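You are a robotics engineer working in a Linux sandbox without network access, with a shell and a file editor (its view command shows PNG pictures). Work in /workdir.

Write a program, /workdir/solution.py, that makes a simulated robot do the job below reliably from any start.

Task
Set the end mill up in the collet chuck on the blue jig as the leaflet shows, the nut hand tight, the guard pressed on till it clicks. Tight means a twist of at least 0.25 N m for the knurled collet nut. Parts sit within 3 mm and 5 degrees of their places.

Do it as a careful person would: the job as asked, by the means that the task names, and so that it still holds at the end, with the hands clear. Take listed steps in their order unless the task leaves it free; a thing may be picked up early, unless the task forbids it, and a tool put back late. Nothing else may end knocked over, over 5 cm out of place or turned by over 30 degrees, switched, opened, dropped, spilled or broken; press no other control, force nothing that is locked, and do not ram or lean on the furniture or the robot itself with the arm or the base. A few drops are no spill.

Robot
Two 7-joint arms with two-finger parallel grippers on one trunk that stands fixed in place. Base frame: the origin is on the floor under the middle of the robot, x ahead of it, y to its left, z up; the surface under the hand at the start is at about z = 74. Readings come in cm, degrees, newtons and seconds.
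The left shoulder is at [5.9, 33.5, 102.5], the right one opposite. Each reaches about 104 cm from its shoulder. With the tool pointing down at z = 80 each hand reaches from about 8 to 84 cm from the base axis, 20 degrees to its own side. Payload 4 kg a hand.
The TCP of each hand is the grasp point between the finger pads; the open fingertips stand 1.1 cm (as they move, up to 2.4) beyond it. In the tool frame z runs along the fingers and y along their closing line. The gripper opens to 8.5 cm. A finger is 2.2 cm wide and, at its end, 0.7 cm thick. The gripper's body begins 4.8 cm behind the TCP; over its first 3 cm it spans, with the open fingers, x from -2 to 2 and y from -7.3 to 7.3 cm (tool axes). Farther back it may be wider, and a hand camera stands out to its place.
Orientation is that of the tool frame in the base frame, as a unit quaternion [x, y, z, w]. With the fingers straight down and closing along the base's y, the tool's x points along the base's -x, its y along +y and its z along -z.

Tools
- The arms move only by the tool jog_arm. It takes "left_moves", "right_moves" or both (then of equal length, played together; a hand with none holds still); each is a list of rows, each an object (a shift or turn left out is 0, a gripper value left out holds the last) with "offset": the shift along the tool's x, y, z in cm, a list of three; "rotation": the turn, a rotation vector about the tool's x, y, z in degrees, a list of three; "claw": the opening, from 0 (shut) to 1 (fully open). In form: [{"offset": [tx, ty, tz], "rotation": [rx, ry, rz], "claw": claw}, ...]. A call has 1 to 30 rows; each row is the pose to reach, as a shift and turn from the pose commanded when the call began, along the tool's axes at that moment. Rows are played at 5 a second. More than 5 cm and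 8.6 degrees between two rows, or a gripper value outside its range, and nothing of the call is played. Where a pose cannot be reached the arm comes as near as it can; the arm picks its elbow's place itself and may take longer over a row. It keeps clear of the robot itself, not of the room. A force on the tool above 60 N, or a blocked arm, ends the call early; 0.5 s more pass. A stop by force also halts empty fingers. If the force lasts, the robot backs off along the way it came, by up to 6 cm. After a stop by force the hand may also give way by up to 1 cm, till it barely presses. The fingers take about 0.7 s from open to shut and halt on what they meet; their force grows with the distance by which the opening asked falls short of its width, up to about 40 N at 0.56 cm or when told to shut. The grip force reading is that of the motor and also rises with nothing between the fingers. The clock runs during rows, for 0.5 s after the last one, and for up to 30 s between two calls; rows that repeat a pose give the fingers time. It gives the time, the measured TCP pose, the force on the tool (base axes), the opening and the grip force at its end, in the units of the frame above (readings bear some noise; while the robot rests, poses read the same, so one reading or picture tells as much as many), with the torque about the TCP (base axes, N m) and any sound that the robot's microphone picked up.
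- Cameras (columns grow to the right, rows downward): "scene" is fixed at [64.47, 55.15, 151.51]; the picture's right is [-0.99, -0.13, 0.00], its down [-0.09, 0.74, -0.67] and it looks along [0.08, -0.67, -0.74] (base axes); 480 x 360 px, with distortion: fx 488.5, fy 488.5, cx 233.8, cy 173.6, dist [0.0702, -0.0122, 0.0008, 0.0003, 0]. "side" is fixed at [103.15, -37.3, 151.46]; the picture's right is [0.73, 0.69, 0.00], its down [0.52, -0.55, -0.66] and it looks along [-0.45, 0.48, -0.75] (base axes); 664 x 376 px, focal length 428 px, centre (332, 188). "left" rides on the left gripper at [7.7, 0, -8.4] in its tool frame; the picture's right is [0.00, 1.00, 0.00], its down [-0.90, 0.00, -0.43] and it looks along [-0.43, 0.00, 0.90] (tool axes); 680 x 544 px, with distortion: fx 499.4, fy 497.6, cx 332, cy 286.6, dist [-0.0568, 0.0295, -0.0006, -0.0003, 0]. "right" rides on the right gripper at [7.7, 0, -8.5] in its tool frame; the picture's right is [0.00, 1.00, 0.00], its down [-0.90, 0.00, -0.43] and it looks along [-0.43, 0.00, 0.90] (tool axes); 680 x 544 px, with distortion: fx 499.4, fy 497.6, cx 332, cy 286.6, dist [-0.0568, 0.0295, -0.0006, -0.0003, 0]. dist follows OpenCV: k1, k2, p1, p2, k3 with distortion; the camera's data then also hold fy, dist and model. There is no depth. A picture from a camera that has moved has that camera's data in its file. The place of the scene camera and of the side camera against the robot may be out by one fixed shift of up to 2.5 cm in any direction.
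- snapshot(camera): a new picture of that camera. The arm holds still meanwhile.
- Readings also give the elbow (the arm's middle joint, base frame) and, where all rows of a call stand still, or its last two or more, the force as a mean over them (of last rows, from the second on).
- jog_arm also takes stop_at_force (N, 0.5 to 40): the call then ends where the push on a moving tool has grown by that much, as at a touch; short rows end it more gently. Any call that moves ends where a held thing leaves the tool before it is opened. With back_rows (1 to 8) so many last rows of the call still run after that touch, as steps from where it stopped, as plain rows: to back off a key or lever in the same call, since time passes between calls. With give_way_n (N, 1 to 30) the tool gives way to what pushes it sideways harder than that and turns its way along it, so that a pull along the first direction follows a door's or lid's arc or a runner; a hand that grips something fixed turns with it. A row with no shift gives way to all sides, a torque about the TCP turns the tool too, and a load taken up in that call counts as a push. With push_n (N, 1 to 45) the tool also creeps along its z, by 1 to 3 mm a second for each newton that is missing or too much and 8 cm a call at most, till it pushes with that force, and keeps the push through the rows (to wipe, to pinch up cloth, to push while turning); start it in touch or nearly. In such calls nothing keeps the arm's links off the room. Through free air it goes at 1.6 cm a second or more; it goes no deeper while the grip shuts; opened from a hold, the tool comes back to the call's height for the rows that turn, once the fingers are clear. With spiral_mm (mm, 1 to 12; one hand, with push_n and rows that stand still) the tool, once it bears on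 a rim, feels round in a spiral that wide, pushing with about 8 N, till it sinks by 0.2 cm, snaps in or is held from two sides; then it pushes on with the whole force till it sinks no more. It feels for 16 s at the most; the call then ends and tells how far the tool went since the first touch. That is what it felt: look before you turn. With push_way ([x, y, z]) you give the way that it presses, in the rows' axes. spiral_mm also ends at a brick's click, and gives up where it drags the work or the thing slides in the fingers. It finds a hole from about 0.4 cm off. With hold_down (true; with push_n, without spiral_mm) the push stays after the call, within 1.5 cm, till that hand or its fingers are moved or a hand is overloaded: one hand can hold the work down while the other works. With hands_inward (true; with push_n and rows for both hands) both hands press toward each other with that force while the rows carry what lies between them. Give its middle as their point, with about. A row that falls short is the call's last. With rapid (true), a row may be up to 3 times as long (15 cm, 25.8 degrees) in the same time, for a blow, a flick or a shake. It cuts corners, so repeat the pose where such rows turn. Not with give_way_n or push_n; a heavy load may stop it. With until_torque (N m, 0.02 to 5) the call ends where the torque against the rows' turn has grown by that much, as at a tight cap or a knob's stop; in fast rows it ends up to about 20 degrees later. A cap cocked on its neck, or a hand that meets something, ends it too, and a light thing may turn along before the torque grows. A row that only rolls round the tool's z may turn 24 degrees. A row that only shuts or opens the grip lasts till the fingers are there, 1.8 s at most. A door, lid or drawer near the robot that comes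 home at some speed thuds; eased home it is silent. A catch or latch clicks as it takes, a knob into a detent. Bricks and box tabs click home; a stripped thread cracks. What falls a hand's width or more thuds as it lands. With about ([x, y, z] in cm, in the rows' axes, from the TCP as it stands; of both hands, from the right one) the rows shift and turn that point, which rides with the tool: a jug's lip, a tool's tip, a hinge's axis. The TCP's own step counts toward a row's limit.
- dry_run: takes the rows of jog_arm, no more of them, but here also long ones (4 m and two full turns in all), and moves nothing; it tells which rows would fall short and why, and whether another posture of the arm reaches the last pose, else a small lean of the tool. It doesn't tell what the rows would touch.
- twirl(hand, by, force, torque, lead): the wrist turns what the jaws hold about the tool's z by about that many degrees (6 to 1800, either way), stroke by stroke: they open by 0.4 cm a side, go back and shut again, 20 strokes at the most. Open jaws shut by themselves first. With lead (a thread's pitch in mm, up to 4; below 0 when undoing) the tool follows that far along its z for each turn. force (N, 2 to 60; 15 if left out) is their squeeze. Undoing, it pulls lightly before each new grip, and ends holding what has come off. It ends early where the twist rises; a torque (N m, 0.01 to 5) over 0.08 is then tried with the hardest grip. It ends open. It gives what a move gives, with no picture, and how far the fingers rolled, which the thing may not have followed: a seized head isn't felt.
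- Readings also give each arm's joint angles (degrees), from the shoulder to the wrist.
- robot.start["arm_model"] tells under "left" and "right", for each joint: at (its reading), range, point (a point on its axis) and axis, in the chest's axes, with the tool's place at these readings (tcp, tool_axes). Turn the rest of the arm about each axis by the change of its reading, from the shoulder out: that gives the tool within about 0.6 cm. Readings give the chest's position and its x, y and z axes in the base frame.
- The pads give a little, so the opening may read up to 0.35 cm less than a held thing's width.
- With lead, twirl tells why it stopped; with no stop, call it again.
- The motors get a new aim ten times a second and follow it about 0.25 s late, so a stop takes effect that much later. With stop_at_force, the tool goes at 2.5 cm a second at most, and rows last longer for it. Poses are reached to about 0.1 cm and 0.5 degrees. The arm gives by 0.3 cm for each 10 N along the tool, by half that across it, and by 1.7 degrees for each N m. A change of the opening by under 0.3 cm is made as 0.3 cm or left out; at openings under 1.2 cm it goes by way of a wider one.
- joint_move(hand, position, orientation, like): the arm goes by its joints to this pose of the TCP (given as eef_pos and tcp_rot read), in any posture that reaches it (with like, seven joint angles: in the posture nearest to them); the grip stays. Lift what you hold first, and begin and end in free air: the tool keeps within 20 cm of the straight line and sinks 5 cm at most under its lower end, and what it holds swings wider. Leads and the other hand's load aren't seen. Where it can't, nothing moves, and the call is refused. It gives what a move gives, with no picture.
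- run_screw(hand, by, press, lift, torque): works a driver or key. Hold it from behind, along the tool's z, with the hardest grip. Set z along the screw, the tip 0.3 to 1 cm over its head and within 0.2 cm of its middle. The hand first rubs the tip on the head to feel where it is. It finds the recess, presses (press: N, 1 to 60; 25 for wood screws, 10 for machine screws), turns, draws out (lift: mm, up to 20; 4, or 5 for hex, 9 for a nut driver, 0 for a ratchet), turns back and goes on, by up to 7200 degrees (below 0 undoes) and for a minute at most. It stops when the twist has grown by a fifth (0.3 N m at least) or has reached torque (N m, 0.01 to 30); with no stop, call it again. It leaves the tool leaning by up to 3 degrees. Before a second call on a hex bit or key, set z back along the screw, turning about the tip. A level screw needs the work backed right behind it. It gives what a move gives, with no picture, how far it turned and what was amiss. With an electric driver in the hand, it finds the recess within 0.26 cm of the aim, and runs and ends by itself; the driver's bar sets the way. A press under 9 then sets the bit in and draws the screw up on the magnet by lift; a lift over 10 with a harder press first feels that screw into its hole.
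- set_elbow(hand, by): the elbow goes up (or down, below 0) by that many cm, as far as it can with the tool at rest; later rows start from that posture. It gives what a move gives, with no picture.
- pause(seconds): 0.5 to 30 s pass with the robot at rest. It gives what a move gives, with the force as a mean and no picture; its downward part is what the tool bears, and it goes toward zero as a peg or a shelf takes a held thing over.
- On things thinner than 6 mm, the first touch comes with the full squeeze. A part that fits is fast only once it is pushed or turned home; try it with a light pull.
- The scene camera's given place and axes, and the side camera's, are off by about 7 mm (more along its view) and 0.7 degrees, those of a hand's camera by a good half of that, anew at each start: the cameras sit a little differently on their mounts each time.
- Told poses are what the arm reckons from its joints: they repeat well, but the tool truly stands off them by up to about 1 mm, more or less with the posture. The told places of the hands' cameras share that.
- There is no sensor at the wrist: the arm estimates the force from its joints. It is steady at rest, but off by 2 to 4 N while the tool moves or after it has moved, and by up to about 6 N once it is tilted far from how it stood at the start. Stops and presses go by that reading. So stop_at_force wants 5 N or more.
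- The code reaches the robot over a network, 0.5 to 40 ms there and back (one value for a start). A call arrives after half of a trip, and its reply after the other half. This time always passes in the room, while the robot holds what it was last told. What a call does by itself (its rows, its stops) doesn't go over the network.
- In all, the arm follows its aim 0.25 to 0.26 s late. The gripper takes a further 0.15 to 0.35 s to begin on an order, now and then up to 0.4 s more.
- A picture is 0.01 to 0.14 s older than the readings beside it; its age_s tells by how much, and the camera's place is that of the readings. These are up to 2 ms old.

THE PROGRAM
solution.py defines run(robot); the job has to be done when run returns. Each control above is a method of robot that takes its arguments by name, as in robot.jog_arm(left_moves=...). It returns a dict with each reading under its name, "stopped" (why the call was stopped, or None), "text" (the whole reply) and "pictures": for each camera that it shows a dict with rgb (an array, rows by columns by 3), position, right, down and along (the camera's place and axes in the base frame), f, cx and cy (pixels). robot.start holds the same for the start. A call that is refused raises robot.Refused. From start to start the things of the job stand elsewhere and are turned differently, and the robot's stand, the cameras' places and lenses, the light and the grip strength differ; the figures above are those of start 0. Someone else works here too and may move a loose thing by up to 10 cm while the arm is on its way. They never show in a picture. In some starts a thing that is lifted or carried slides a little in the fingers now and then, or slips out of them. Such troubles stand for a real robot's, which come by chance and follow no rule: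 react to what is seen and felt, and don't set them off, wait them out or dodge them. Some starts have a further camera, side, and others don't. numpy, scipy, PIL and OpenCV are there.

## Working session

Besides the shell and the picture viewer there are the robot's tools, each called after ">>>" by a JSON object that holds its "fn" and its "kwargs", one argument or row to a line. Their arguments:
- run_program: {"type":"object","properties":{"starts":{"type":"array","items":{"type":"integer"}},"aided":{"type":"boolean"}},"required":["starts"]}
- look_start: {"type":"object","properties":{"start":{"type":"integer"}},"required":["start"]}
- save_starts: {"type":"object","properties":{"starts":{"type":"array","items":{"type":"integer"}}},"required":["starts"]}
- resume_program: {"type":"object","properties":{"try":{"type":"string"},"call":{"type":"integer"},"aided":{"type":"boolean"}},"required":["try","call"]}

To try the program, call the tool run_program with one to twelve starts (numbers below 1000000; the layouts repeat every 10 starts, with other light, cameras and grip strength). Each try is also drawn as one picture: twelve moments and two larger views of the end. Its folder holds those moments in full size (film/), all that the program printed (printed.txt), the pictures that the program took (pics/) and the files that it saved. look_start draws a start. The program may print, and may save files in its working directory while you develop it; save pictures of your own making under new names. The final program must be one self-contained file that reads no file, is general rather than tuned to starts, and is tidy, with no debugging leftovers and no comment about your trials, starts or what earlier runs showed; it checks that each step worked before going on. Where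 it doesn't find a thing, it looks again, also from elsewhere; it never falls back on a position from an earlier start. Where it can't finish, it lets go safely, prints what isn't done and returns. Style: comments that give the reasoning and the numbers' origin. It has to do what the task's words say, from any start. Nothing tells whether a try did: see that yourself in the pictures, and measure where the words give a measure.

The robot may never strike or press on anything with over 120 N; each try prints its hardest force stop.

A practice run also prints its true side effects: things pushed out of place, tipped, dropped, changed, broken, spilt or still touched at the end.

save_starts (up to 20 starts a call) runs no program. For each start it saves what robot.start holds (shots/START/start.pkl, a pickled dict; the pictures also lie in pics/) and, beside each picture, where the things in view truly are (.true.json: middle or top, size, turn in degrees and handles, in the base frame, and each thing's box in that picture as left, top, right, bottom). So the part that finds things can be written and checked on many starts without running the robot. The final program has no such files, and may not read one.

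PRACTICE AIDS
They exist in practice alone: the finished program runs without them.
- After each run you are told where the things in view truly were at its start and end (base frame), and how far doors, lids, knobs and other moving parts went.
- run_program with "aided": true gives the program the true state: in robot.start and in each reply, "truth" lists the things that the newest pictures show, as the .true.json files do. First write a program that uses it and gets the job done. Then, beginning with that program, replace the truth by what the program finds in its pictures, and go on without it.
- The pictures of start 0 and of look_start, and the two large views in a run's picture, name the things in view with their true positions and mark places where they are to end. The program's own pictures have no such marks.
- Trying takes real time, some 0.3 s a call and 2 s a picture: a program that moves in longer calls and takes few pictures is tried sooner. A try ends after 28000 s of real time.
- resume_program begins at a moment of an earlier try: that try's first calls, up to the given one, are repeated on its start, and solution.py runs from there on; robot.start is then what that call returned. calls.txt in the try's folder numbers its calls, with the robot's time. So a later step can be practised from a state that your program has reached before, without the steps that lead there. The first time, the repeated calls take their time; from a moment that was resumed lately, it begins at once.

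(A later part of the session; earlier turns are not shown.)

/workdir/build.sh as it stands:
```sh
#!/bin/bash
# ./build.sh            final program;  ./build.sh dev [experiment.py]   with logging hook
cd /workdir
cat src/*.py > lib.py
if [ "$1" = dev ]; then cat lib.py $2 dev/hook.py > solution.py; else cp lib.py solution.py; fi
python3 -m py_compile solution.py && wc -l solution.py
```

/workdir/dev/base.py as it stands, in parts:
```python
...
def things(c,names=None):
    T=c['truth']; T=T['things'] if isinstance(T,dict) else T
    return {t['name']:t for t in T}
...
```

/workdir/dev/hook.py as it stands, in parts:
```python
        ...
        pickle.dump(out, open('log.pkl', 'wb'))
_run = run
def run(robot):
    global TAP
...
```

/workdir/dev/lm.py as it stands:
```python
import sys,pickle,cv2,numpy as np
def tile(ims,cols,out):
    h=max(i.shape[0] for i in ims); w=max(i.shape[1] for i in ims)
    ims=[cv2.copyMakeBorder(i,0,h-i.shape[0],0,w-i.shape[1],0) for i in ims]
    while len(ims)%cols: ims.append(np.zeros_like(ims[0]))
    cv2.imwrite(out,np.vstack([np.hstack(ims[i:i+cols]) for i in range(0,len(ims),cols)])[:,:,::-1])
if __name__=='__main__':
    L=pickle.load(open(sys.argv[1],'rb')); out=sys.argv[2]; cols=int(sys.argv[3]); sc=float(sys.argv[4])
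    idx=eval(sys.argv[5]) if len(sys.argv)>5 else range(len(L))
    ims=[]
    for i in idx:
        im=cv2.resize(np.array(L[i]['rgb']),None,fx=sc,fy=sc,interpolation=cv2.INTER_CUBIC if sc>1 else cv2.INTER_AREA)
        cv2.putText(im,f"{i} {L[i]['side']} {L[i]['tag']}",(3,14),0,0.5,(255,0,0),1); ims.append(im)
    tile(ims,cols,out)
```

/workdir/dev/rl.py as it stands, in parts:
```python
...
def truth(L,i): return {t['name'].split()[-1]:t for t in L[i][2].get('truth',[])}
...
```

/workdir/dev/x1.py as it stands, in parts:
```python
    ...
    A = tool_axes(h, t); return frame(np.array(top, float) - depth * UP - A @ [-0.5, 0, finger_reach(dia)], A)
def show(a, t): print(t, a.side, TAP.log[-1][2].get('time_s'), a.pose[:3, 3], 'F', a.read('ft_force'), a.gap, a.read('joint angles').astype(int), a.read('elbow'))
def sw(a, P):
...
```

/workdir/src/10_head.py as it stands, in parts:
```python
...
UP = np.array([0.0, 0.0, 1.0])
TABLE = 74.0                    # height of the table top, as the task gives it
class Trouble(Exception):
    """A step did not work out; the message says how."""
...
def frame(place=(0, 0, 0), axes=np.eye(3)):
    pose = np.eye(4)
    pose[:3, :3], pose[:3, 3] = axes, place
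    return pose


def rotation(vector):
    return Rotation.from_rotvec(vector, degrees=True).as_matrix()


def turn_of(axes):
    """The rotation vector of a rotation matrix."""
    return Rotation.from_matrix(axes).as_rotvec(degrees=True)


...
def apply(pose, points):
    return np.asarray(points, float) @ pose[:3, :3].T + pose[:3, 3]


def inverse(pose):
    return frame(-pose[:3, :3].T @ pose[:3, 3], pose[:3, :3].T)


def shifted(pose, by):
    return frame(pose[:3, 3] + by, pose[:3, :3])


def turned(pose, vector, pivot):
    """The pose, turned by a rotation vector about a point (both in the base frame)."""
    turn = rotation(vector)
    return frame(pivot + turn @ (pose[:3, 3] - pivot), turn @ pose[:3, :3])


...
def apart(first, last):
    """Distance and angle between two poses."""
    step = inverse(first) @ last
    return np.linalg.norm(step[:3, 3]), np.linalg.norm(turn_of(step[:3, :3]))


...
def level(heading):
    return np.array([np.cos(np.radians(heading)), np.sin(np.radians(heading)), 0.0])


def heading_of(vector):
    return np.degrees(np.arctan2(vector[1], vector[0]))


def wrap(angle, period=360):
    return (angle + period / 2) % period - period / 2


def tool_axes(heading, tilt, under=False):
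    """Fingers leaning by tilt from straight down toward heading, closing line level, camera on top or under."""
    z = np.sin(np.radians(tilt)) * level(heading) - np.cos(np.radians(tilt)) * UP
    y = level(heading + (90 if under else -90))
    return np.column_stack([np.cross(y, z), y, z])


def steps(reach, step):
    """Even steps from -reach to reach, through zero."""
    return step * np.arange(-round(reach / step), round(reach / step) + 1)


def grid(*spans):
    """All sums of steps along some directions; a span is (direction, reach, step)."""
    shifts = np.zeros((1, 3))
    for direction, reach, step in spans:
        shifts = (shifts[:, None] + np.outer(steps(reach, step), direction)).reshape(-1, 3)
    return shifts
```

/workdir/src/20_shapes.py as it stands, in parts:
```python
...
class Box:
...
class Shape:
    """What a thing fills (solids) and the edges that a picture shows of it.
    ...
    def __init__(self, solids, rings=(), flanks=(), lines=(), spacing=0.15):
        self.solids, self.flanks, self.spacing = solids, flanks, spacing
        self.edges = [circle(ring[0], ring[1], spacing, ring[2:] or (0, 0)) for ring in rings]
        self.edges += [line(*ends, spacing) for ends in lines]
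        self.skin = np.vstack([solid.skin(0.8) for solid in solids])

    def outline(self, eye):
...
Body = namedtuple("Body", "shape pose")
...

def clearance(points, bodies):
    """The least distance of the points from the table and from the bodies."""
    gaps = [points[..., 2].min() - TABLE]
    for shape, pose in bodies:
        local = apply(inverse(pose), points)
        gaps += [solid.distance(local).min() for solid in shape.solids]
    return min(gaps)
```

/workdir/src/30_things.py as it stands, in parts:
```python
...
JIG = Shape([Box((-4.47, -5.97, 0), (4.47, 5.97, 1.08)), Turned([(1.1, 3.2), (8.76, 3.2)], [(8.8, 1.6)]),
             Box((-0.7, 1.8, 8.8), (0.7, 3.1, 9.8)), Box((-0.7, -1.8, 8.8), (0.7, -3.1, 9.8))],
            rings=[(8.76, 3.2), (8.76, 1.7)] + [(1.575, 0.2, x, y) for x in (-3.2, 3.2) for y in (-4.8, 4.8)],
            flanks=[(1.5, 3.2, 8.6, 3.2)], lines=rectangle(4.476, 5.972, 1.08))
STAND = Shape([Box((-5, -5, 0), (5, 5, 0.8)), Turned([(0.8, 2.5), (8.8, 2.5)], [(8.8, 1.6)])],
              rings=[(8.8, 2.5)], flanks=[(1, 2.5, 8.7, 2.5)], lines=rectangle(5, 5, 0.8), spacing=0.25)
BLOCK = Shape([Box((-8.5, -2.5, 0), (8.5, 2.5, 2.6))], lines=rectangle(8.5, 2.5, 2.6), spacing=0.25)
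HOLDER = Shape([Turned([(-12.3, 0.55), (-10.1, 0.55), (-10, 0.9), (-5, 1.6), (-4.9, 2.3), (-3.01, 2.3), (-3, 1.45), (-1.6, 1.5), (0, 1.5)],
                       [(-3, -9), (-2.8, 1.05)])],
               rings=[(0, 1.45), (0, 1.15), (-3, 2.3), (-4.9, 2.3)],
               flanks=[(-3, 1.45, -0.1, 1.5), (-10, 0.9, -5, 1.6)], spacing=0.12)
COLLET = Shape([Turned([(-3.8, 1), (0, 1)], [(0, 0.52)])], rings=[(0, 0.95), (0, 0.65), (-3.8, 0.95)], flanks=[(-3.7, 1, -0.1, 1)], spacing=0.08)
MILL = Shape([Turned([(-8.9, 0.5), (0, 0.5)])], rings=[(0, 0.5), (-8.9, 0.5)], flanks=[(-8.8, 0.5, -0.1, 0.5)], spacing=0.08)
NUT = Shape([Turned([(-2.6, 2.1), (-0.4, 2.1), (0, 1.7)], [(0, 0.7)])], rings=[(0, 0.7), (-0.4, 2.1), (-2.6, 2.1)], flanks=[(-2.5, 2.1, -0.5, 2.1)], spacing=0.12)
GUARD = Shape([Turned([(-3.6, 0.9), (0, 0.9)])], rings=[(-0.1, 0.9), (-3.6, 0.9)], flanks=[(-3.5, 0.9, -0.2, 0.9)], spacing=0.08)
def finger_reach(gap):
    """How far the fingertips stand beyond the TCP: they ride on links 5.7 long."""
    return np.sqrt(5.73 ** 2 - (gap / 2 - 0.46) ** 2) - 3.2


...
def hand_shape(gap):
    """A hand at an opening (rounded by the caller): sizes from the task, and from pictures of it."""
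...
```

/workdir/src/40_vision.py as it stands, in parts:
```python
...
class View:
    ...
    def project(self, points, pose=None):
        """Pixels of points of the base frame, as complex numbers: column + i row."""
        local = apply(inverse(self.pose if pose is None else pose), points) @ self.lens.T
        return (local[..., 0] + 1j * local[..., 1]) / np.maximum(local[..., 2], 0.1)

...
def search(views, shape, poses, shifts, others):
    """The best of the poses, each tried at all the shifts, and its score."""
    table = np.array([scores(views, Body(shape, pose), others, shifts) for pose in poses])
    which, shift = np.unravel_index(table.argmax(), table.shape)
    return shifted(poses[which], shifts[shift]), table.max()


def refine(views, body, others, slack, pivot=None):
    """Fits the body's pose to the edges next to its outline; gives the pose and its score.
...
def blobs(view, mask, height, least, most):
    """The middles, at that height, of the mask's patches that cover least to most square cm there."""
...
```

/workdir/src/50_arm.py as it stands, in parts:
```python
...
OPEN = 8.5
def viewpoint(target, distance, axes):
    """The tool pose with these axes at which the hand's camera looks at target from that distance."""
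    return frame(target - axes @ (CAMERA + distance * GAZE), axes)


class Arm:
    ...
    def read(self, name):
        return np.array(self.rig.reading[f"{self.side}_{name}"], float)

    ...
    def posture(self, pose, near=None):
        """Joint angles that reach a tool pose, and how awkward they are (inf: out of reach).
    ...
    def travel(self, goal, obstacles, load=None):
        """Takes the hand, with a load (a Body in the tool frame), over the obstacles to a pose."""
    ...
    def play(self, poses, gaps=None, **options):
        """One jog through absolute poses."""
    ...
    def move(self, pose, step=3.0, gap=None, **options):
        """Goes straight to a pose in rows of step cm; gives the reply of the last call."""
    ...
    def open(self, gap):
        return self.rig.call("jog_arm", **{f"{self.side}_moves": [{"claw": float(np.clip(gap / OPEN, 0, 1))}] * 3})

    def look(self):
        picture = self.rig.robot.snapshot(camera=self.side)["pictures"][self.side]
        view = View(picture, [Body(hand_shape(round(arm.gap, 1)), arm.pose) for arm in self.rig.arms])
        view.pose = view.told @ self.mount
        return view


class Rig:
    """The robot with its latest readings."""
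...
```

```bash
cd /workdir && cat >> src/40_vision.py <<'E'

def spot(view, shape, places, period, others):
    """The best fit of a thing that stands flat, at any heading, near one of the places; and its score."""
    headings = np.arange(0, period, 3)
    best = None, 0
    for place in places:
        poses = [frame(np.r_[place[:2], TABLE], rotation(heading * UP)) for heading in headings]
        pose, _ = search([view], shape, poses, grid((level(0), 3, 0.25), (level(90), 3, 0.25)), others)
        best = max(best, refine([view], Body(shape, pose), others, FLAT), key=lambda found: found[1])
    return best


FLAT = [0.5, 0.5, 0.03, 0.01, 0.01, 3]      # the slack of a thing that stands on the table

E
cat > src/60_job.py <<'E'

# --------------------------------------------------------------------------- the job

# width: what the jaws close on; depth: how far below its top the fingertips take it; seat: its top
# when in place, over the jig's foot; into: the thing whose top it has to find; rack and slot: where
# it is kept, and the place of its top there.
Part = namedtuple("Part", "name shape length width depth seat into rack slot")
PARTS = [Part("holder", HOLDER, 12.3, 3.0, 2.4, 14.0, "jig", "stand", (0, 0, 14.0)),
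         Part("collet", COLLET, 3.8, 2.0, 1.3, 15.0, "holder", "block", (-6, 0, 5.2)),
         Part("mill", MILL, 8.9, 1.0, 3.5, 20.1, "collet", "block", (0, 0, 9.3)),
         Part("nut", NUT, 2.6, 4.2, 2.0, 15.85, "mill", None, None),
         Part("guard", GUARD, 3.6, 1.8, 1.8, 20.5, "mill", "block", (6, 0, 5.0))]
LOOKOUTS = [(68, 17), (68, -17), (58, 30), (58, -30), (78, 30), (78, -30), (56, 0), (78, 0)]
SEEN = 0.45
TILT = 25


def note(*words):
    pass


class Job:
    def __init__(self, robot):
        self.rig = Rig(robot)
        # Until the things are found, all that could stand on the table counts as in the way.
        self.things = {"unknown": Body(Shape([Box((45, -55, 0), (95, 55, 14))], spacing=9), frame(TABLE * UP))}
        self.placed = []

    def others(self, *names):
        return [body for name, body in self.things.items() if name not in names]

    def other_arm(self, arm):
        return self.rig.right if arm is self.rig.left else self.rig.left

    def arm_for(self, place):
        return self.rig.left if place[1] > 0 else self.rig.right

    def go(self, arm, pose, load=None):
        other = self.other_arm(arm)
        if not arm.travel(pose, self.others() + [Body(hand_shape(round(other.gap, 1)), other.pose)], load):
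            raise Trouble(f"the {arm.side} arm was stopped on its way")

    def park(self, arm):
        if arm.outward * arm.pose[1, 3] < 18:
            self.go(arm, frame((60, 22 * arm.outward, TABLE + 28), tool_axes(-10 * arm.outward, TILT, arm.pose[2, 0] < 0)))

    # ----------------------------------------------------------------------- finding

    def find_jig(self):
        for x, y in LOOKOUTS:
            arm = self.arm_for((x, y))
            self.park(self.other_arm(arm))
            self.go(arm, viewpoint(np.array([x, y, TABLE]), 42, tool_axes(-10 * arm.outward, 0, True)))
            view = arm.look()
            red, _, blue = view.rgb.transpose(2, 0, 1)
            pose, score = spot(view, JIG, blobs(view, blue > 1.35 * red, TABLE + 4, 50, 400), 180, [])
            note("jig", score, pose)
            if score > 0.55:
                return pose
        raise Trouble("the jig is not to be seen")

    def calibrate(self):
        jig = self.find_jig()
        views = []
        for arm in self.rig.arms:
            self.park(self.other_arm(arm))
            looks = [(40, 20, 5, True), (24, 30, 20, True), (20, 30, 25, False), (26, -5, 45, False), (36, 65, 30, False)]
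            for distance, heading, tilt, under in looks:
                self.go(arm, viewpoint(jig[:3, 3] + 7 * UP, distance, tool_axes(-heading * arm.outward, tilt, under)))
                views.append((arm, arm.look()))
        jig, fits = calibrate(views, jig)
        note("calibrated", np.array(fits), jig, *[np.r_[a.mount[:3, 3], turn_of(a.mount[:3, :3])] for a in self.rig.arms])
        if np.median(fits) < 0.6:
            raise Trouble("the cameras do not agree on where the jig is")
        self.things["jig"] = Body(JIG, jig)

    def survey(self, place):
        """Looks down on a place of the table and notes the racks and parts that show there."""
        arm = self.arm_for(place)
        self.park(self.other_arm(arm))
        self.go(arm, viewpoint(np.r_[place[:2], TABLE], 37, tool_axes(-10 * arm.outward, 28)))
        if arm.gap < OPEN - 0.3:
            arm.open(OPEN)
        view = arm.look()
        fixed = [self.things[name] for name in ["jig"] + self.placed]
        light = view.rgb.sum(2) / np.median(view.rgb.sum(2))
        warmth = view.rgb[..., 0] / (view.rgb[..., 2] + 1)
        grey = warmth < 0.78 * np.median(warmth)
        racks = [("stand", STAND, blobs(view, light < 0.55, TABLE + 1, 50, 260), 90),
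                 ("block", BLOCK, blobs(view, grey & (light > 0.8), TABLE + 2.6, 45, 150), 180)]
        found = []
        for name, shape, places, period in racks:
            pose, score = spot(view, shape, places, period, fixed)
            note(name, len(places), score, pose)
            if score > SEEN:
                self.things[name] = Body(shape, pose)
                found.append(name)
        waiting = [part for part in PARTS if part.name not in self.placed]
        if "block" in found:
            self.orient_block(view, [part for part in waiting if part.rack == "block"])
        for part in waiting:
            if part.rack in found:
                pose, score = self.in_rack(view, part)
            elif part.rack is None:
                pose, score = None, 0
                for middle in blobs(view, light < 0.4, TABLE + 2, 7, 35):
                    start, _ = search([view], NUT, [frame(np.r_[middle[:2], TABLE + 2.6])], grid((level(0), 1.5, 0.1), (level(90), 1.5, 0.1)), fixed)
                    pose, score = max((pose, score), refine([view], Body(NUT, start), fixed, FLAT), key=lambda f: f[1])
            else:
                continue
            note(part.name, score, pose)
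            if score > SEEN:
                self.things[part.name] = Body(part.shape, pose)
                found.append(part.name)
        return found

    def orient_block(self, view, parts):
        """The block looks the same from both ends; the parts in it tell them apart."""
        pose = self.things["block"].pose
        ways = [pose, turned(pose, 180 * UP, pose[:3, 3])]
        ends = [view.project(apply(way, (6, 0, 4.5))) for way in ways]
        redness = [np.divide(*cv2.getRectSubPix(view.rgb, (9, 9), (end.real, end.imag)).mean((0, 1))[:2]) for end in ends]
        self.things["block"] = Body(BLOCK, ways[int(np.argmax(redness))])

    def in_rack(self, view, part):
        others = self.others("unknown", part.name)
        start = self.things[part.rack].pose @ frame(part.slot)
        pose, _ = search([view], part.shape, [start], grid((level(0), 0.3, 0.05), (level(90), 0.3, 0.05)), others)
        if part.name == "holder":
            pose, _ = search([view], part.shape, [pose @ frame(axes=rotation(turn * UP)) for turn in range(0, 180, 2)], grid(), others)
        return refine([view], Body(part.shape, pose), others, [0.1, 0.1, 0.05, 1, 1, 3])

    def find(self, part):
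        known = [self.things[name].pose[:2, 3] + [0, 6] for name in (part.name, part.rack) if name in self.things]
        for place in known[:1] + LOOKOUTS:
            if part.name in self.survey(np.array(place, float)):
                return self.things[part.name].pose
        raise Trouble(f"the {part.name} is not to be seen")

    # ----------------------------------------------------------------------- picking

    def seat(self, part):
        return self.things["jig"].pose @ frame(part.seat * UP)

    def plan_grip(self, arm, part, pose):
        """The tool pose that takes the part with the most room and the easiest postures."""
        skin, others = hand_shape(part.width + 1.8).skin, self.others(part.name)
        plans = []
        for heading, tilt in itertools.product(range(-90, 91, 5), (TILT, TILT - 7, TILT + 10)):
            axes = tool_axes(heading, tilt)
            grip = frame(pose[:3, 3] - part.depth * UP - axes @ (-0.5, 0, finger_reach(part.width)), axes)
            cost = arm.posture(grip)[1] + arm.posture(shifted(grip, 12 * UP))[1] + ((tilt - TILT) / 7) ** 2
            if part.name == "holder":
                cost += self.plan_seat(arm, part, inverse(grip) @ pose)[1]
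            else:
                cost += ((heading + 25 * arm.outward) / 50) ** 2
            if np.isfinite(cost):
                room = clearance(np.vstack([apply(shifted(grip, rise * UP), skin) for rise in (0, 1.5, 3)]), others)
                below = apply(grip, skin)[:, 2].min() - TABLE
                room = clearance(np.vstack([apply(shifted(grip, rise * UP), skin) for rise in (0, 1.5, 3)]), others, False)
                if room > 0.2:
                    plans.append((cost + 3 / room, grip, room))
        if not plans:
            raise Trouble(f"there is no room to take the {part.name}")
        best = min(plans, key=lambda plan: plan[0])
        note("grip", best[0], best[2], heading_of(best[1][:3, 2]), best[1])
        return best[1]

    def plan_seat(self, arm, part, held):
        """The heading of the part in its seat that suits the arm best: the part's pose, and the cost."""
        plans = []
        for turn in (0, 180) if part.name == "holder" else range(0, 360, 10):
            seat = self.seat(part) @ frame(axes=rotation(turn * UP))
            tool = seat @ inverse(held)
            cost = arm.posture(tool)[1] + arm.posture(shifted(tool, 8 * UP))[1]
            plans.append((seat, cost + (wrap(heading_of(tool[:3, 2]) + 25 * arm.outward) / 30) ** 2))
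        return min(plans, key=lambda plan: plan[1])

    def close_look(self, arm, part):
        """Checks from close by that the part is still where it was, and measures it anew."""
        view = arm.look()
        before = self.things[part.name].pose
        if part.rack:
            rack = self.things[part.rack]
            others = self.others(part.rack)
            pose, _ = search([view], rack.shape, [rack.pose], grid((level(0), 0.5, 0.1), (level(90), 0.5, 0.1)), others)
            pose, score = refine([view], Body(rack.shape, pose), others, FLAT)
            note("near", part.rack, score, pose)
            if score < SEEN:
                raise Trouble(f"the {part.rack} is no longer where it was")
            self.things[part.rack] = Body(rack.shape, pose)
            pose, score = self.in_rack(view, part)
        else:
            others = self.others(part.name)
            pose, _ = search([view], part.shape, [before], grid((level(0), 0.5, 0.1), (level(90), 0.5, 0.1)), others)
            pose, score = refine([view], Body(part.shape, pose), others, FLAT)
            if score < SEEN:
                raise Trouble(f"the {part.name} is no longer where it was")
        note("near", part.name, score, pose)
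        self.things[part.name] = Body(part.shape, pose)
        return pose

    def pick(self, arm, part):
        """Takes the part and lifts it clear; gives its pose in the tool frame."""
        grip = self.plan_grip(arm, part, self.things[part.name].pose)
        self.go(arm, shifted(grip, (part.depth + 6) * UP))
        pose = self.close_look(arm, part)
        grip = self.plan_grip(arm, part, pose)
        arm.open(part.width + 1.8)
        arm.move(shifted(grip, (part.depth + 1) * UP), stop_at_force=10)
        if arm.move(grip, stop_at_force=8)["stopped"]:
            raise Trouble(f"the hand touched something on its way to the {part.name}")
        arm.look()
        arm.open(0)
        note("gap", arm.gap)
        if abs(arm.gap - part.width) > 0.3:
            raise Trouble(f"the jaws missed the {part.name}")
        held = inverse(arm.pose) @ pose
        held[1, 3] = 0
        del self.things[part.name]
        rim = {"stand": 8.8, "block": 2.6, None: 0}[part.rack]
        arm.move(shifted(arm.pose, (TABLE + rim + 2 + part.length - pose[2, 3]) * UP), step=2)
        self.check_hold(arm, part)
        return held

    def check_hold(self, arm, part):
        if arm.gap < part.width - 0.4:
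            raise Trouble(f"the {part.name} slipped out of the fingers")

    # ----------------------------------------------------------------------- placing

    def watch(self, arm, height):
        """Sets the arm's camera beside the chuck, looking at it almost level."""
        axes = tool_axes(-80 * arm.outward, 50, True)
        self.go(arm, viewpoint(self.things["jig"].pose[:3, 3] + height * UP, 25, axes))
        if arm.gap < OPEN - 0.3:
            arm.open(OPEN)

    def sight(self, arm, part, held):
        """Measures how the part lies in the fingers, from both hands' cameras."""
        views = [arm.look(), self.other_arm(arm).look()]
        tool, pose = arm.pose, arm.pose @ held
        pads = apply(tool, (0, 0, finger_reach(part.width) - 1))
        across = np.cross(tool[:3, 1], pose[:3, 2])
        poses = [turned(pose, turn * tool[:3, 1], pads) for turn in steps(12, 1.5)]
        shifts = grid((pose[:3, 2], 1.2, 0.1), (across, 0.6, 0.1), (tool[:3, 1], 0.15, 0.075))
        pose, _ = search(views, part.shape, poses, shifts, self.others())
        pose, score = refine(views, Body(part.shape, pose), self.others(), [0.2, 0.2, 0.2, 1.5, 1.5, 3], pads)
        note("held", part.name, score, pose, apply(pose, -part.length * UP), apply(arm.pose @ held, -part.length * UP))
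        return inverse(tool) @ pose

    def insert(self, arm, part, held):
        mouth = self.things[part.into].pose[:3, 3] + (9.8 * UP if part.into == "jig" else 0)
        load = lambda: Body(part.shape, held)
        seat, _ = self.plan_seat(arm, part, held)
        hover = frame(mouth + (part.length + 1.5) * UP, seat[:3, :3])
        self.go(arm, hover @ inverse(held), load())
        for _ in range(3):
            self.check_hold(arm, part)
            held = self.sight(arm, part, held)
            goal = hover @ inverse(held)
            distance, angle = apart(arm.pose, goal)
            arm.move(goal)
            if distance < 0.2 and angle < 2:
                break
        reply = arm.move(shifted(seat, -0.1 * UP) @ inverse(held), step=0.4, stop_at_force=16 if part.name in ("guard", "holder") else 7)
        note("inserted", (arm.pose @ held), reply["stopped"], arm.read("ft_force"))
        arm.look(), self.other_arm(arm).look()
        arm.open(part.width + 1.8)
        top = max(self.things[name].pose[2, 3] for name in ["jig"] + self.placed)
        arm.move(shifted(arm.pose, (max(top, seat[2, 3]) + 5 - arm.pose[2, 3]) * UP))
        arm.open(OPEN)

    def inspect(self, arm, part):
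        views = [arm.look(), self.other_arm(arm).look()]
        others = self.others(part.name)
        pose, _ = search(views, part.shape, [self.seat(part)], grid((level(0), 0.3, 0.075), (level(90), 0.3, 0.075), (UP, 1.2, 0.1)), others)
        pose, score = refine(views, Body(part.shape, pose), others, [0.1, 0.1, 0.2, 1.5, 1.5, 3])
        note("seated", part.name, score, pose)
        self.things[part.name] = Body(part.shape, pose)
        self.placed.append(part.name)

    def tighten(self, arm, part):
        centre = self.things["holder"].pose[:3, 3]
        def grip(heading, sink=0.0):
            axes = tool_axes(heading, 28)
            return frame(np.r_[centre[:2], self.seat(part)[2, 3] - 0.3 - 1.8 - sink] - axes @ (-0.5, 0, finger_reach(part.width)), axes)
        first = 45 - 30 * arm.outward
        self.park(self.other_arm(arm))
        self.go(arm, shifted(grip(first - 45), 9 * UP))
        arm.open(5.6)
        arm.move(grip(first - 45), stop_at_force=8)
        stops = 0
        for stroke in range(24):
            now = heading_of(arm.pose[:3, 2])
            back = [grip(h) for h in np.linspace(now, first, int(abs(first - now) / 8) + 2)]
            arm.play([back[0]] * 3 + back[1:] + [back[-1]] * 4, [5.6] * (len(back) + 2) + [0] * 4)
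            rest = arm.read("moment")[2]
            reply = arm.play([grip(first - 6 * k, 0.004 * k) for k in range(1, 16)], until_torque=0.45)
            note("stroke", stroke, reply["stopped"], heading_of(arm.pose[:3, 2]), rest, arm.read("moment"), arm.read("ft_force"), arm.gap, arm.read("elbow"))
            stops = stops + 1 if reply["stopped"] else 0
            if stops == 3:
                break
        arm.open(5.6)
        arm.move(shifted(arm.pose, 10 * UP))
        self.watch(self.other_arm(arm), 18)
        self.go(arm, shifted(grip(first - 45), 10 * UP))
        arm.open(OPEN)
        self.placed.remove("nut")
        self.inspect(arm, part)
        self.placed.remove("mill")
        self.inspect(arm, PARTS[2])

    def install(self, part):
        for attempt in range(3):
            try:
                pose = self.find(part)
                arm = self.arm_for(pose[:3, 3])
                self.watch(self.other_arm(arm), 18)
                held = self.pick(arm, part)
                self.insert(arm, part, held)
                self.inspect(arm, part)
                return arm
            except Trouble as trouble:
                print(trouble)
                arm.open(part.width + 1.8)
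                arm.move(shifted(arm.pose, 8 * UP))
        raise Trouble("gave up")


def run(robot):
    job = Job(robot)
    try:
        job.calibrate()
        for place in LOOKOUTS[:2]:
            job.survey(np.array(place, float))
        del job.things["unknown"]
        for part in PARTS:
            arm = job.install(part)
            if part.name == "nut":
                job.tighten(arm, part)
        for arm in job.rig.arms:
            job.park(arm)
    except Trouble as trouble:
        print(trouble)
E
python3 - <<'E'
s=open('/workdir/src/20_shapes.py').read()
s=s.replace('''def clearance(points, bodies):
    """The least distance of the points from the table and from the bodies."""
    gaps = [points[..., 2].min() - TABLE]
''','''def clearance(points, bodies, table=True):
    """The least distance of the points from the bodies and, unless told otherwise, from the table."""
    gaps = [points[..., 2].min() - TABLE if table else np.inf]
''').replace("        self.skin = np.vstack([solid.skin(0.8) for solid in solids])\n",'''
    @functools.cached_property
    def skin(self):
        """Points all over the surface, closer together on the smaller solids."""
        return np.vstack([solid.skin(min(0.3 + solid.radius / 10, 1.5)) for solid in self.solids])
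''')
open('/workdir/src/20_shapes.py','w').write(s)
s=open('/workdir/src/60_job.py').read()
s=s.replace('''                room = clearance(np.vstack([apply(shifted(grip, rise * UP), skin) for rise in (0, 1.5, 3)]), others)
                below = apply(grip, skin)[:, 2].min() - TABLE
''','')
open('/workdir/src/60_job.py','w').write(s)
s=open('/workdir/dev/hook.py').read()
s=s.replace("_run = run\n",'''import time as _time
_t0 = _time.time()
def note(*w):
    def f(x):
        if isinstance(x, np.ndarray) and x.shape == (4, 4):
            return f"@{x[:3,3]} yaw {heading_of(x[:3,0]):.1f} axis {np.degrees(x[:2,2]).round(1) if x[2,2] > .9 else x[:3,2]}"
        return f"{x:.2f}" if isinstance(x, (float, np.floating)) else str(x)
    T = [TAP.truth[k] for k in w[:2] if isinstance(k, str) and k in TAP.truth]
    print(f"[{len(TAP.log)-1} {_time.time()-_t0:.0f}s]", *map(f, w), *[f"  T {t['centre']} {t['yaw']} {t['tilt']} {t['foot_top_z']}" for t in T], flush=True)
_run = run
''')
open('/workdir/dev/hook.py','w').write(s)
E
./build.sh dev
```

```text
1053 solution.py
```

>>> {"fn": "run_program", "kwargs": {
  "starts": [10],
  "aided": true
}}

```text
start 10: the program ran to its end; ended at 334 s after 165 calls; force stops 0; side effects: none; picture: runs/016_start10/film.png
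truly, at the start (base frame, cm): taper holder middle [74.9, 21.2, 81.8], turned -26.0 degrees; collet middle [68.7, -11.5, 77.3], turned -83.0 degrees; long end mill middle [69.5, -17.4, 78.8], turned -83.0 degrees; knurled collet nut middle [59.6, -6.4, 75.3], turned -118.0 degrees; tip guard middle [70.2, -23.4, 77.2], turned -83.0 degrees; collet block middle [69.5, -17.4, 75.3], turned -83.0 degrees
truly, at the end (base frame, cm): taper holder middle [73.1, 2.0, 82.6], turned -100.0 degrees; collet middle [73.4, 1.9, 87.8], turned -70.0 degrees; long end mill middle [78.5, 3.0, 74.5], turned -6.0 degrees; knurled collet nut middle [59.6, -6.4, 75.3], turned -118.0 degrees; tip guard middle [70.2, -23.4, 77.2], turned -83.0 degrees; collet block middle [69.4, -17.5, 75.3], turned -83.0 degrees; holder stand middle [74.7, 21.3, 78.4], turned -61.0 degrees; leaflet middle [101.0, -0.4, 87.3], turned -102.0 degrees
0s] grip 1.32 3.02 50.00 @[ 69.06 -18.16  82.21] yaw 50.0 axis [ 0.27  0.32 -0.91]
[116 239s] gap 0.99
[122 249s] held mill 0.47 @[72.89  2.03 98.37] yaw -110.5 axis [4.  0.9] [72.26  1.9  89.49] [72.69  2.1  89.55]   T [72.6, 2.3, 94.1] -110.0 4 [89.6, 98.6]
[125 253s] held mill 0.54 @[72.94  2.13 98.42] yaw -109.7 axis [4.4 1.6] [72.26  1.87 89.55] [72.7   2.02 89.46]   T [72.6, 2.3, 94.1] -109.0 4 [89.6, 98.6]
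[128 257s] held mill 0.44 @[73.08  2.11 98.48] yaw -110.4 axis [5.2 2.6] [72.28  1.7  89.63] [72.84  2.05 89.6 ]   T [72.7, 2.2, 94.1] -109.0 5 [89.6, 98.6]
   >> 130 ['stopped in row 6 (right hand): the force on the tool changed by as much as was asked']
[130 262s] inserted @[72.96  1.91 97.62] yaw -110.5 axis [-0.3 -0.2] stopped in row 6 (right hand): the force on the tool changed by as much as was asked; the commanded pose now lies on the row's line, as far along as the tool got [-2.4 -0.4  0.1]
   >> 133 ['heard: thud']
[137 269s] seated mill 0.23 @[73.25  1.66 94.3 ] yaw -0.3 axis [0.8 0. ]   T [78.5, 3.0, 74.5] -6.0 90 [73.8, 75.2]
[141 284s] stand 4 0.77 @[74.68 20.89 74.04] yaw 29.0 axis [ 0. -0.]   T [74.7, 21.3, 78.4] -61.0 0 [74.0, 82.8]
[141 285s] block 2 0.92 @[ 69.34 -17.65  73.99] yaw 96.5 axis [0. 0.]   T [69.4, -17.5, 75.3] -83.0 0 [74.0, 76.6]
[141 285s] nut 0.20 @[44.18 -2.34 76.6 ] yaw -0.0 axis [ 0. -0.]   T [59.6, -6.4, 75.3] -118.0 0 [74.0, 76.6]
[141 285s] guard 0.00 @[ 69.71 -23.91  78.99] yaw -83.5 axis [-0. -0.]   T [70.2, -23.4, 77.2] -83.0 0 [75.4, 79.0]
[144 297s] stand 3 0.80 @[74.73 21.23 74.  ] yaw 29.0 axis [0. 0.]   T [74.7, 21.3, 78.4] -61.0 0 [74.0, 82.8]
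[144 297s] block 0 0 None   T [69.4, -17.5, 75.3] -83.0 0 [74.0, 76.6]
[144 297s] nut 0.51 @[76.72 22.24 76.61] yaw -0.0 axis [-0. -0.]   T [59.6, -6.4, 75.3] -118.0 0 [74.0, 76.6]
there is no room to take the nut
[152 319s] stand 3 0.83 @[74.73 21.27 73.96] yaw 29.0 axis [-0. -0.]   T [74.7, 21.3, 78.4] -61.0 0 [74.0, 82.8]
[152 319s] block 0 0 None   T [69.4, -17.5, 75.3] -83.0 0 [74.0, 76.6]
[152 319s] nut 0.54 @[74.59 19.58 76.62] yaw -0.0 axis [0. 0.]   T [59.6, -6.4, 75.3] -118.0 0 [74.0, 76.6]
there is no room to take the nut
[161 352s] stand 3 0.86 @[74.74 21.27 73.95] yaw 29.0 axis [0. 0.]   T [74.7, 21.3, 78.4] -61.0 0 [74.0, 82.8]
[161 352s] block 0 0 None   T [69.4, -17.5, 75.3] -83.0 0 [74.0, 76.6]
[161 352s] nut 0.66 @[75.13 20.17 76.61] yaw -0.0 axis [-0.  0.]   T [59.6, -6.4, 75.3] -118.0 0 [74.0, 76.6]
there is no room to take the nut
gave up
```

```bash
cd /workdir; cat runs/016_start10/printed.txt | cut -c1-220 | head -62; ./py dev/rl.py 16 6 0.45 'range(0,142)'
```

```text
[2 3s] jig 0.77 @[72.69  1.99 73.99] yaw -0.2 axis [ 0. -0.]
[35 71s] calibrated [0.79 0.81 0.81 0.75 0.78 0.81 0.87 0.86 0.84 0.82] @[73.04  1.88 73.86] yaw -0.3 axis [ 0. -0.] [ 0.15 -0.15  0.59 -0.48 -0.35  0.13] [-0.16 -0.01 -0.41  0.4  -0.2  -0.2 ]
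[38 79s] stand 3 0.62 @[74.93 21.12 73.98] yaw 28.9 axis [-0. -0.]   T [74.9, 21.2, 78.4] -61.0 0 [74.0, 82.8]
[38 79s] block 0 0 None   T [69.5, -17.4, 75.3] -83.0 0 [74.0, 76.6]
[38 79s] holder 0.67 @[74.94 21.11 87.96] yaw 120.9 axis [-0.7 -0.3]   T [74.9, 21.2, 81.8] -26.0 0 [75.7, 88.0]
[38 79s] nut 0.45 @[73.1  -2.86 76.6 ] yaw 0.0 axis [-0. -0.]   T [59.6, -6.4, 75.3] -118.0 0 [74.0, 76.6]
[41 84s] stand 2 0.30 @[51.62 -1.74 74.  ] yaw 78.7 axis [-0. -0.]   T [74.9, 21.2, 78.4] -61.0 0 [74.0, 82.8]
[41 84s] block 1 0.93 @[ 69.41 -17.6   73.94] yaw 96.6 axis [ 0. -0.]   T [69.5, -17.4, 75.3] -83.0 0 [74.0, 76.6]
[41 84s] collet 0.75 @[ 68.71 -11.66  79.13] yaw -83.4 axis [0.3 0.2]   T [68.7, -11.5, 77.3] -83.0 0 [75.4, 79.2]
[41 84s] mill 0.29 @[ 69.06 -17.5   83.24] yaw -83.4 axis [-0.1 -0.1]   T [69.5, -17.4, 78.8] -83.0 0 [74.4, 83.3]
[41 84s] nut 0.42 @[72.85  0.26 76.6 ] yaw -0.0 axis [-0.  0.]   T [59.6, -6.4, 75.3] -118.0 0 [74.0, 76.6]
[41 84s] guard 0.70 @[ 70.09 -23.58  78.94] yaw -83.4 axis [0.1 0.1]   T [70.2, -23.4, 77.2] -83.0 0 [75.4, 79.0]
[44 88s] stand 2 0.33 @[65.61 48.09 74.  ] yaw 55.8 axis [-0. -0.]   T [74.9, 21.2, 78.4] -61.0 0 [74.0, 82.8]
[44 88s] block 0 0 None   T [69.5, -17.4, 75.3] -83.0 0 [74.0, 76.6]
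[44 88s] nut 0.40 @[72.47  3.72 76.6 ] yaw -0.0 axis [ 0. -0.]   T [59.6, -6.4, 75.3] -118.0 0 [74.0, 76.6]
[46 92s] stand 3 0.62 @[74.91 21.1  73.99] yaw 28.9 axis [-0. -0.]   T [74.9, 21.2, 78.4] -61.0 0 [74.0, 82.8]
[46 92s] block 0 0 None   T [69.5, -17.4, 75.3] -83.0 0 [74.0, 76.6]
[46 92s] holder 0.66 @[74.94 21.1  87.95] yaw 68.9 axis [-0.8 -0.2]   T [74.9, 21.2, 81.8] -26.0 0 [75.7, 88.0]
[46 92s] nut 0.47 @[73.09 -2.88 76.6 ] yaw 0.0 axis [-0. -0.]   T [59.6, -6.4, 75.3] -118.0 0 [74.0, 76.6]
[47 97s] grip 1.70 2.73 40.00 @[74.49 20.73 87.97] yaw 40.0 axis [ 0.32  0.27 -0.91]
[49 101s] near stand 0.79 @[74.87 21.24 73.94] yaw 29.0 axis [ 0. -0.]   T [74.9, 21.2, 78.4] -61.0 0 [74.0, 82.8]
[49 101s] near holder 0.65 @[74.85 21.22 87.92] yaw 79.0 axis [-0.  -0.4]   T [74.9, 21.2, 81.8] -26.0 0 [75.7, 88.0]
[49 102s] grip 1.70 2.75 50.00 @[74.48 20.78 87.94] yaw 50.0 axis [ 0.27  0.32 -0.91]
[54 111s] gap 2.88
[60 127s] held holder 0.73 @[73.01  1.85 97.37] yaw -0.1 axis [ 0.  -0.1] [73.01  1.88 85.07] [73.07  1.84 85.16]   T [73.0, 1.9, 91.4] -105.0 0 [85.3, 97.6]
[62 135s] inserted @[73.1   1.87 88.66] yaw -0.2 axis [-0.3  0.3] None [-2.5  1.6  8.7]
[69 144s] seated holder 0.67 @[73.03  1.87 88.44] yaw -0.3 axis [-0.5  0.3]   T [73.1, 1.9, 82.7] -105.0 0 [76.5, 88.8]
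[74 154s] stand 3 0.74 @[75.19 21.05 73.99] yaw 28.8 axis [0. 0.]   T [74.7, 21.3, 78.4] -61.0 0 [74.0, 82.8]
[74 154s] block 1 0.92 @[ 69.38 -17.6   73.95] yaw 96.6 axis [ 0. -0.]   T [69.5, -17.4, 75.3] -83.0 0 [74.0, 76.6]
[74 154s] collet 0.74 @[ 68.76 -11.71  79.14] yaw -83.4 axis [-0.3 -0.3]   T [68.7, -11.5, 77.3] -83.0 0 [75.4, 79.2]
[74 154s] mill 0.43 @[ 69.43 -17.71  83.23] yaw -83.4 axis [0.1 0.1]   T [69.5, -17.4, 78.8] -83.0 0 [74.4, 83.3]
[74 154s] nut 0.81 @[59.61 -6.58 76.59] yaw 0.0 axis [ 0. -0.]   T [59.6, -6.4, 75.3] -118.0 0 [74.0, 76.6]
[74 154s] guard 0.65 @[ 70.07 -23.59  78.94] yaw -83.4 axis [ 0.3 -0. ]   T [70.2, -23.4, 77.2] -83.0 0 [75.4, 79.0]
[75 159s] grip 2.96 1.18 30.00 @[ 68.24 -12.01  80.32] yaw 30.0 axis [ 0.37  0.21 -0.91]
[77 162s] near block 0.94 @[ 69.43 -17.69  73.9 ] yaw -83.4 axis [0. 0.]   T [69.5, -17.4, 75.3] -83.0 0 [74.0, 76.6]
[77 162s] near collet 0.84 @[ 68.69 -11.77  79.07] yaw -83.4 axis [-0.1 -0.2]   T [68.7, -11.5, 77.3] -83.0 0 [75.4, 79.2]
[77 163s] grip 3.01 1.16 30.00 @[ 68.17 -12.07  80.25] yaw 30.0 axis [ 0.37  0.21 -0.91]
[82 171s] gap 1.96
[88 181s] held collet 0.69 @[73.02  1.71 93.36] yaw -90.0 axis [-0.6  0.5] [73.06  1.68 89.56] [73.01  1.81 89.82]   T [73.0, 2.0, 91.9] -90.0 0 [90.0, 93.8]
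[91 185s] held collet 0.66 @[72.95  1.86 93.94] yaw -90.4 axis [-0.4 -0.6] [72.97  1.9  90.14] [72.92  1.85 90.06]   T [73.0, 2.2, 92.3] -90.0 1 [90.4, 94.3]
[94 189s] held collet 0.67 @[73.15  1.87 93.67] yaw -90.5 axis [-0.1 -0.2] [73.16  1.88 89.87] [73.16  1.86 89.84]   T [73.2, 2.2, 92.1] -90.0 1 [90.1, 94.0]
   >> 96 ['stopped in row 7 (right hand): the force on the tool changed by as much as was asked']
[96 193s] inserted @[73.08  1.89 92.33] yaw -90.1 axis [-0.4 -0.3] stopped in row 7 (right hand): the force on the tool changed by as much as was asked; the commanded pose now lies on the row's line, as far along as the 
[103 201s] seated collet 0.28 @[72.75  2.01 88.05] yaw -0.3 axis [ 0.1 -0. ]   T [73.2, 1.6, 89.9] -86.0 13 [87.7, 92.0]
[107 214s] stand 2 0.36 @[52.07  3.92 74.  ] yaw 78.8 axis [-0.  0.]   T [74.7, 21.3, 78.4] -61.0 0 [74.0, 82.8]
[107 214s] block 1 0.93 @[ 69.39 -17.63  73.94] yaw 96.6 axis [ 0. -0.]   T [69.5, -17.5, 75.3] -83.0 0 [74.0, 76.6]
[107 214s] mill 0.46 @[ 69.4  -17.65  83.25] yaw -83.4 axis [0.3 0.2]   T [69.5, -17.5, 78.8] -83.0 0 [74.4, 83.3]
[107 214s] nut 0.86 @[59.59 -6.58 76.59] yaw 0.0 axis [ 0. -0.]   T [59.6, -6.4, 75.3] -118.0 0 [74.0, 76.6]
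[107 214s] guard 0.70 @[ 70.08 -23.61  78.94] yaw -83.4 axis [-0.1  0. ]   T [70.2, -23.4, 77.2] -83.0 0 [75.4, 79.0]
[109 225s] grip 1.32 3.02 50.00 @[ 69.   -18.12  82.25] yaw 50.0 axis [ 0.27  0.32 -0.91]
[111 230s] near block 0.95 @[ 69.44 -17.67  73.9 ] yaw -83.4 axis [-0.  0.]   T [69.5, -17.5, 75.3] -83.0 0 [74.0, 76.6]
[111 230s] near mill 0.53 @[ 69.46 -17.69  83.21] yaw -83.4 axis [0.  0.1]   T [69.5, -17.5, 78.8] -83.0 0 [74.4, 83.3]
[111 230s] grip 1.32 3.02 50.00 @[ 69.06 -18.16  82.21] yaw 50.0 axis [ 0.27  0.32 -0.91]
[116 239s] gap 0.99
[122 249s] held mill 0.47 @[72.89  2.03 98.37] yaw -110.5 axis [4.  0.9] [72.26  1.9  89.49] [72.69  2.1  89.55]   T [72.6, 2.3, 94.1] -110.0 4 [89.6, 98.6]
[125 253s] held mill 0.54 @[72.94  2.13 98.42] yaw -109.7 axis [4.4 1.6] [72.26  1.87 89.55] [72.7   2.02 89.46]   T [72.6, 2.3, 94.1] -109.0 4 [89.6, 98.6]
[128 257s] held mill 0.44 @[73.08  2.11 98.48] yaw -110.4 axis [5.2 2.6] [72.28  1.7  89.63] [72.84  2.05 89.6 ]   T [72.7, 2.2, 94.1] -109.0 5 [89.6, 98.6]
   >> 130 ['stopped in row 6 (right hand): the force on the tool changed by as much as was asked']
[130 262s] inserted @[72.96  1.91 97.62] yaw -110.5 axis [-0.3 -0.2] stopped in row 6 (right hand): the force on the tool changed by as much as was asked; the commanded pose now lies on the row's line, as far along as th
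   >> 133 ['heard: thud']
[137 269s] seated mill 0.23 @[73.25  1.66 94.3 ] yaw -0.3 axis [0.8 0. ]   T [78.5, 3.0, 74.5] -6.0 90 [73.8, 75.2]
[141 284s] stand 4 0.77 @[74.68 20.89 74.04] yaw 29.0 axis [ 0. -0.]   T [74.7, 21.3, 78.4] -61.0 0 [74.0, 82.8]
```

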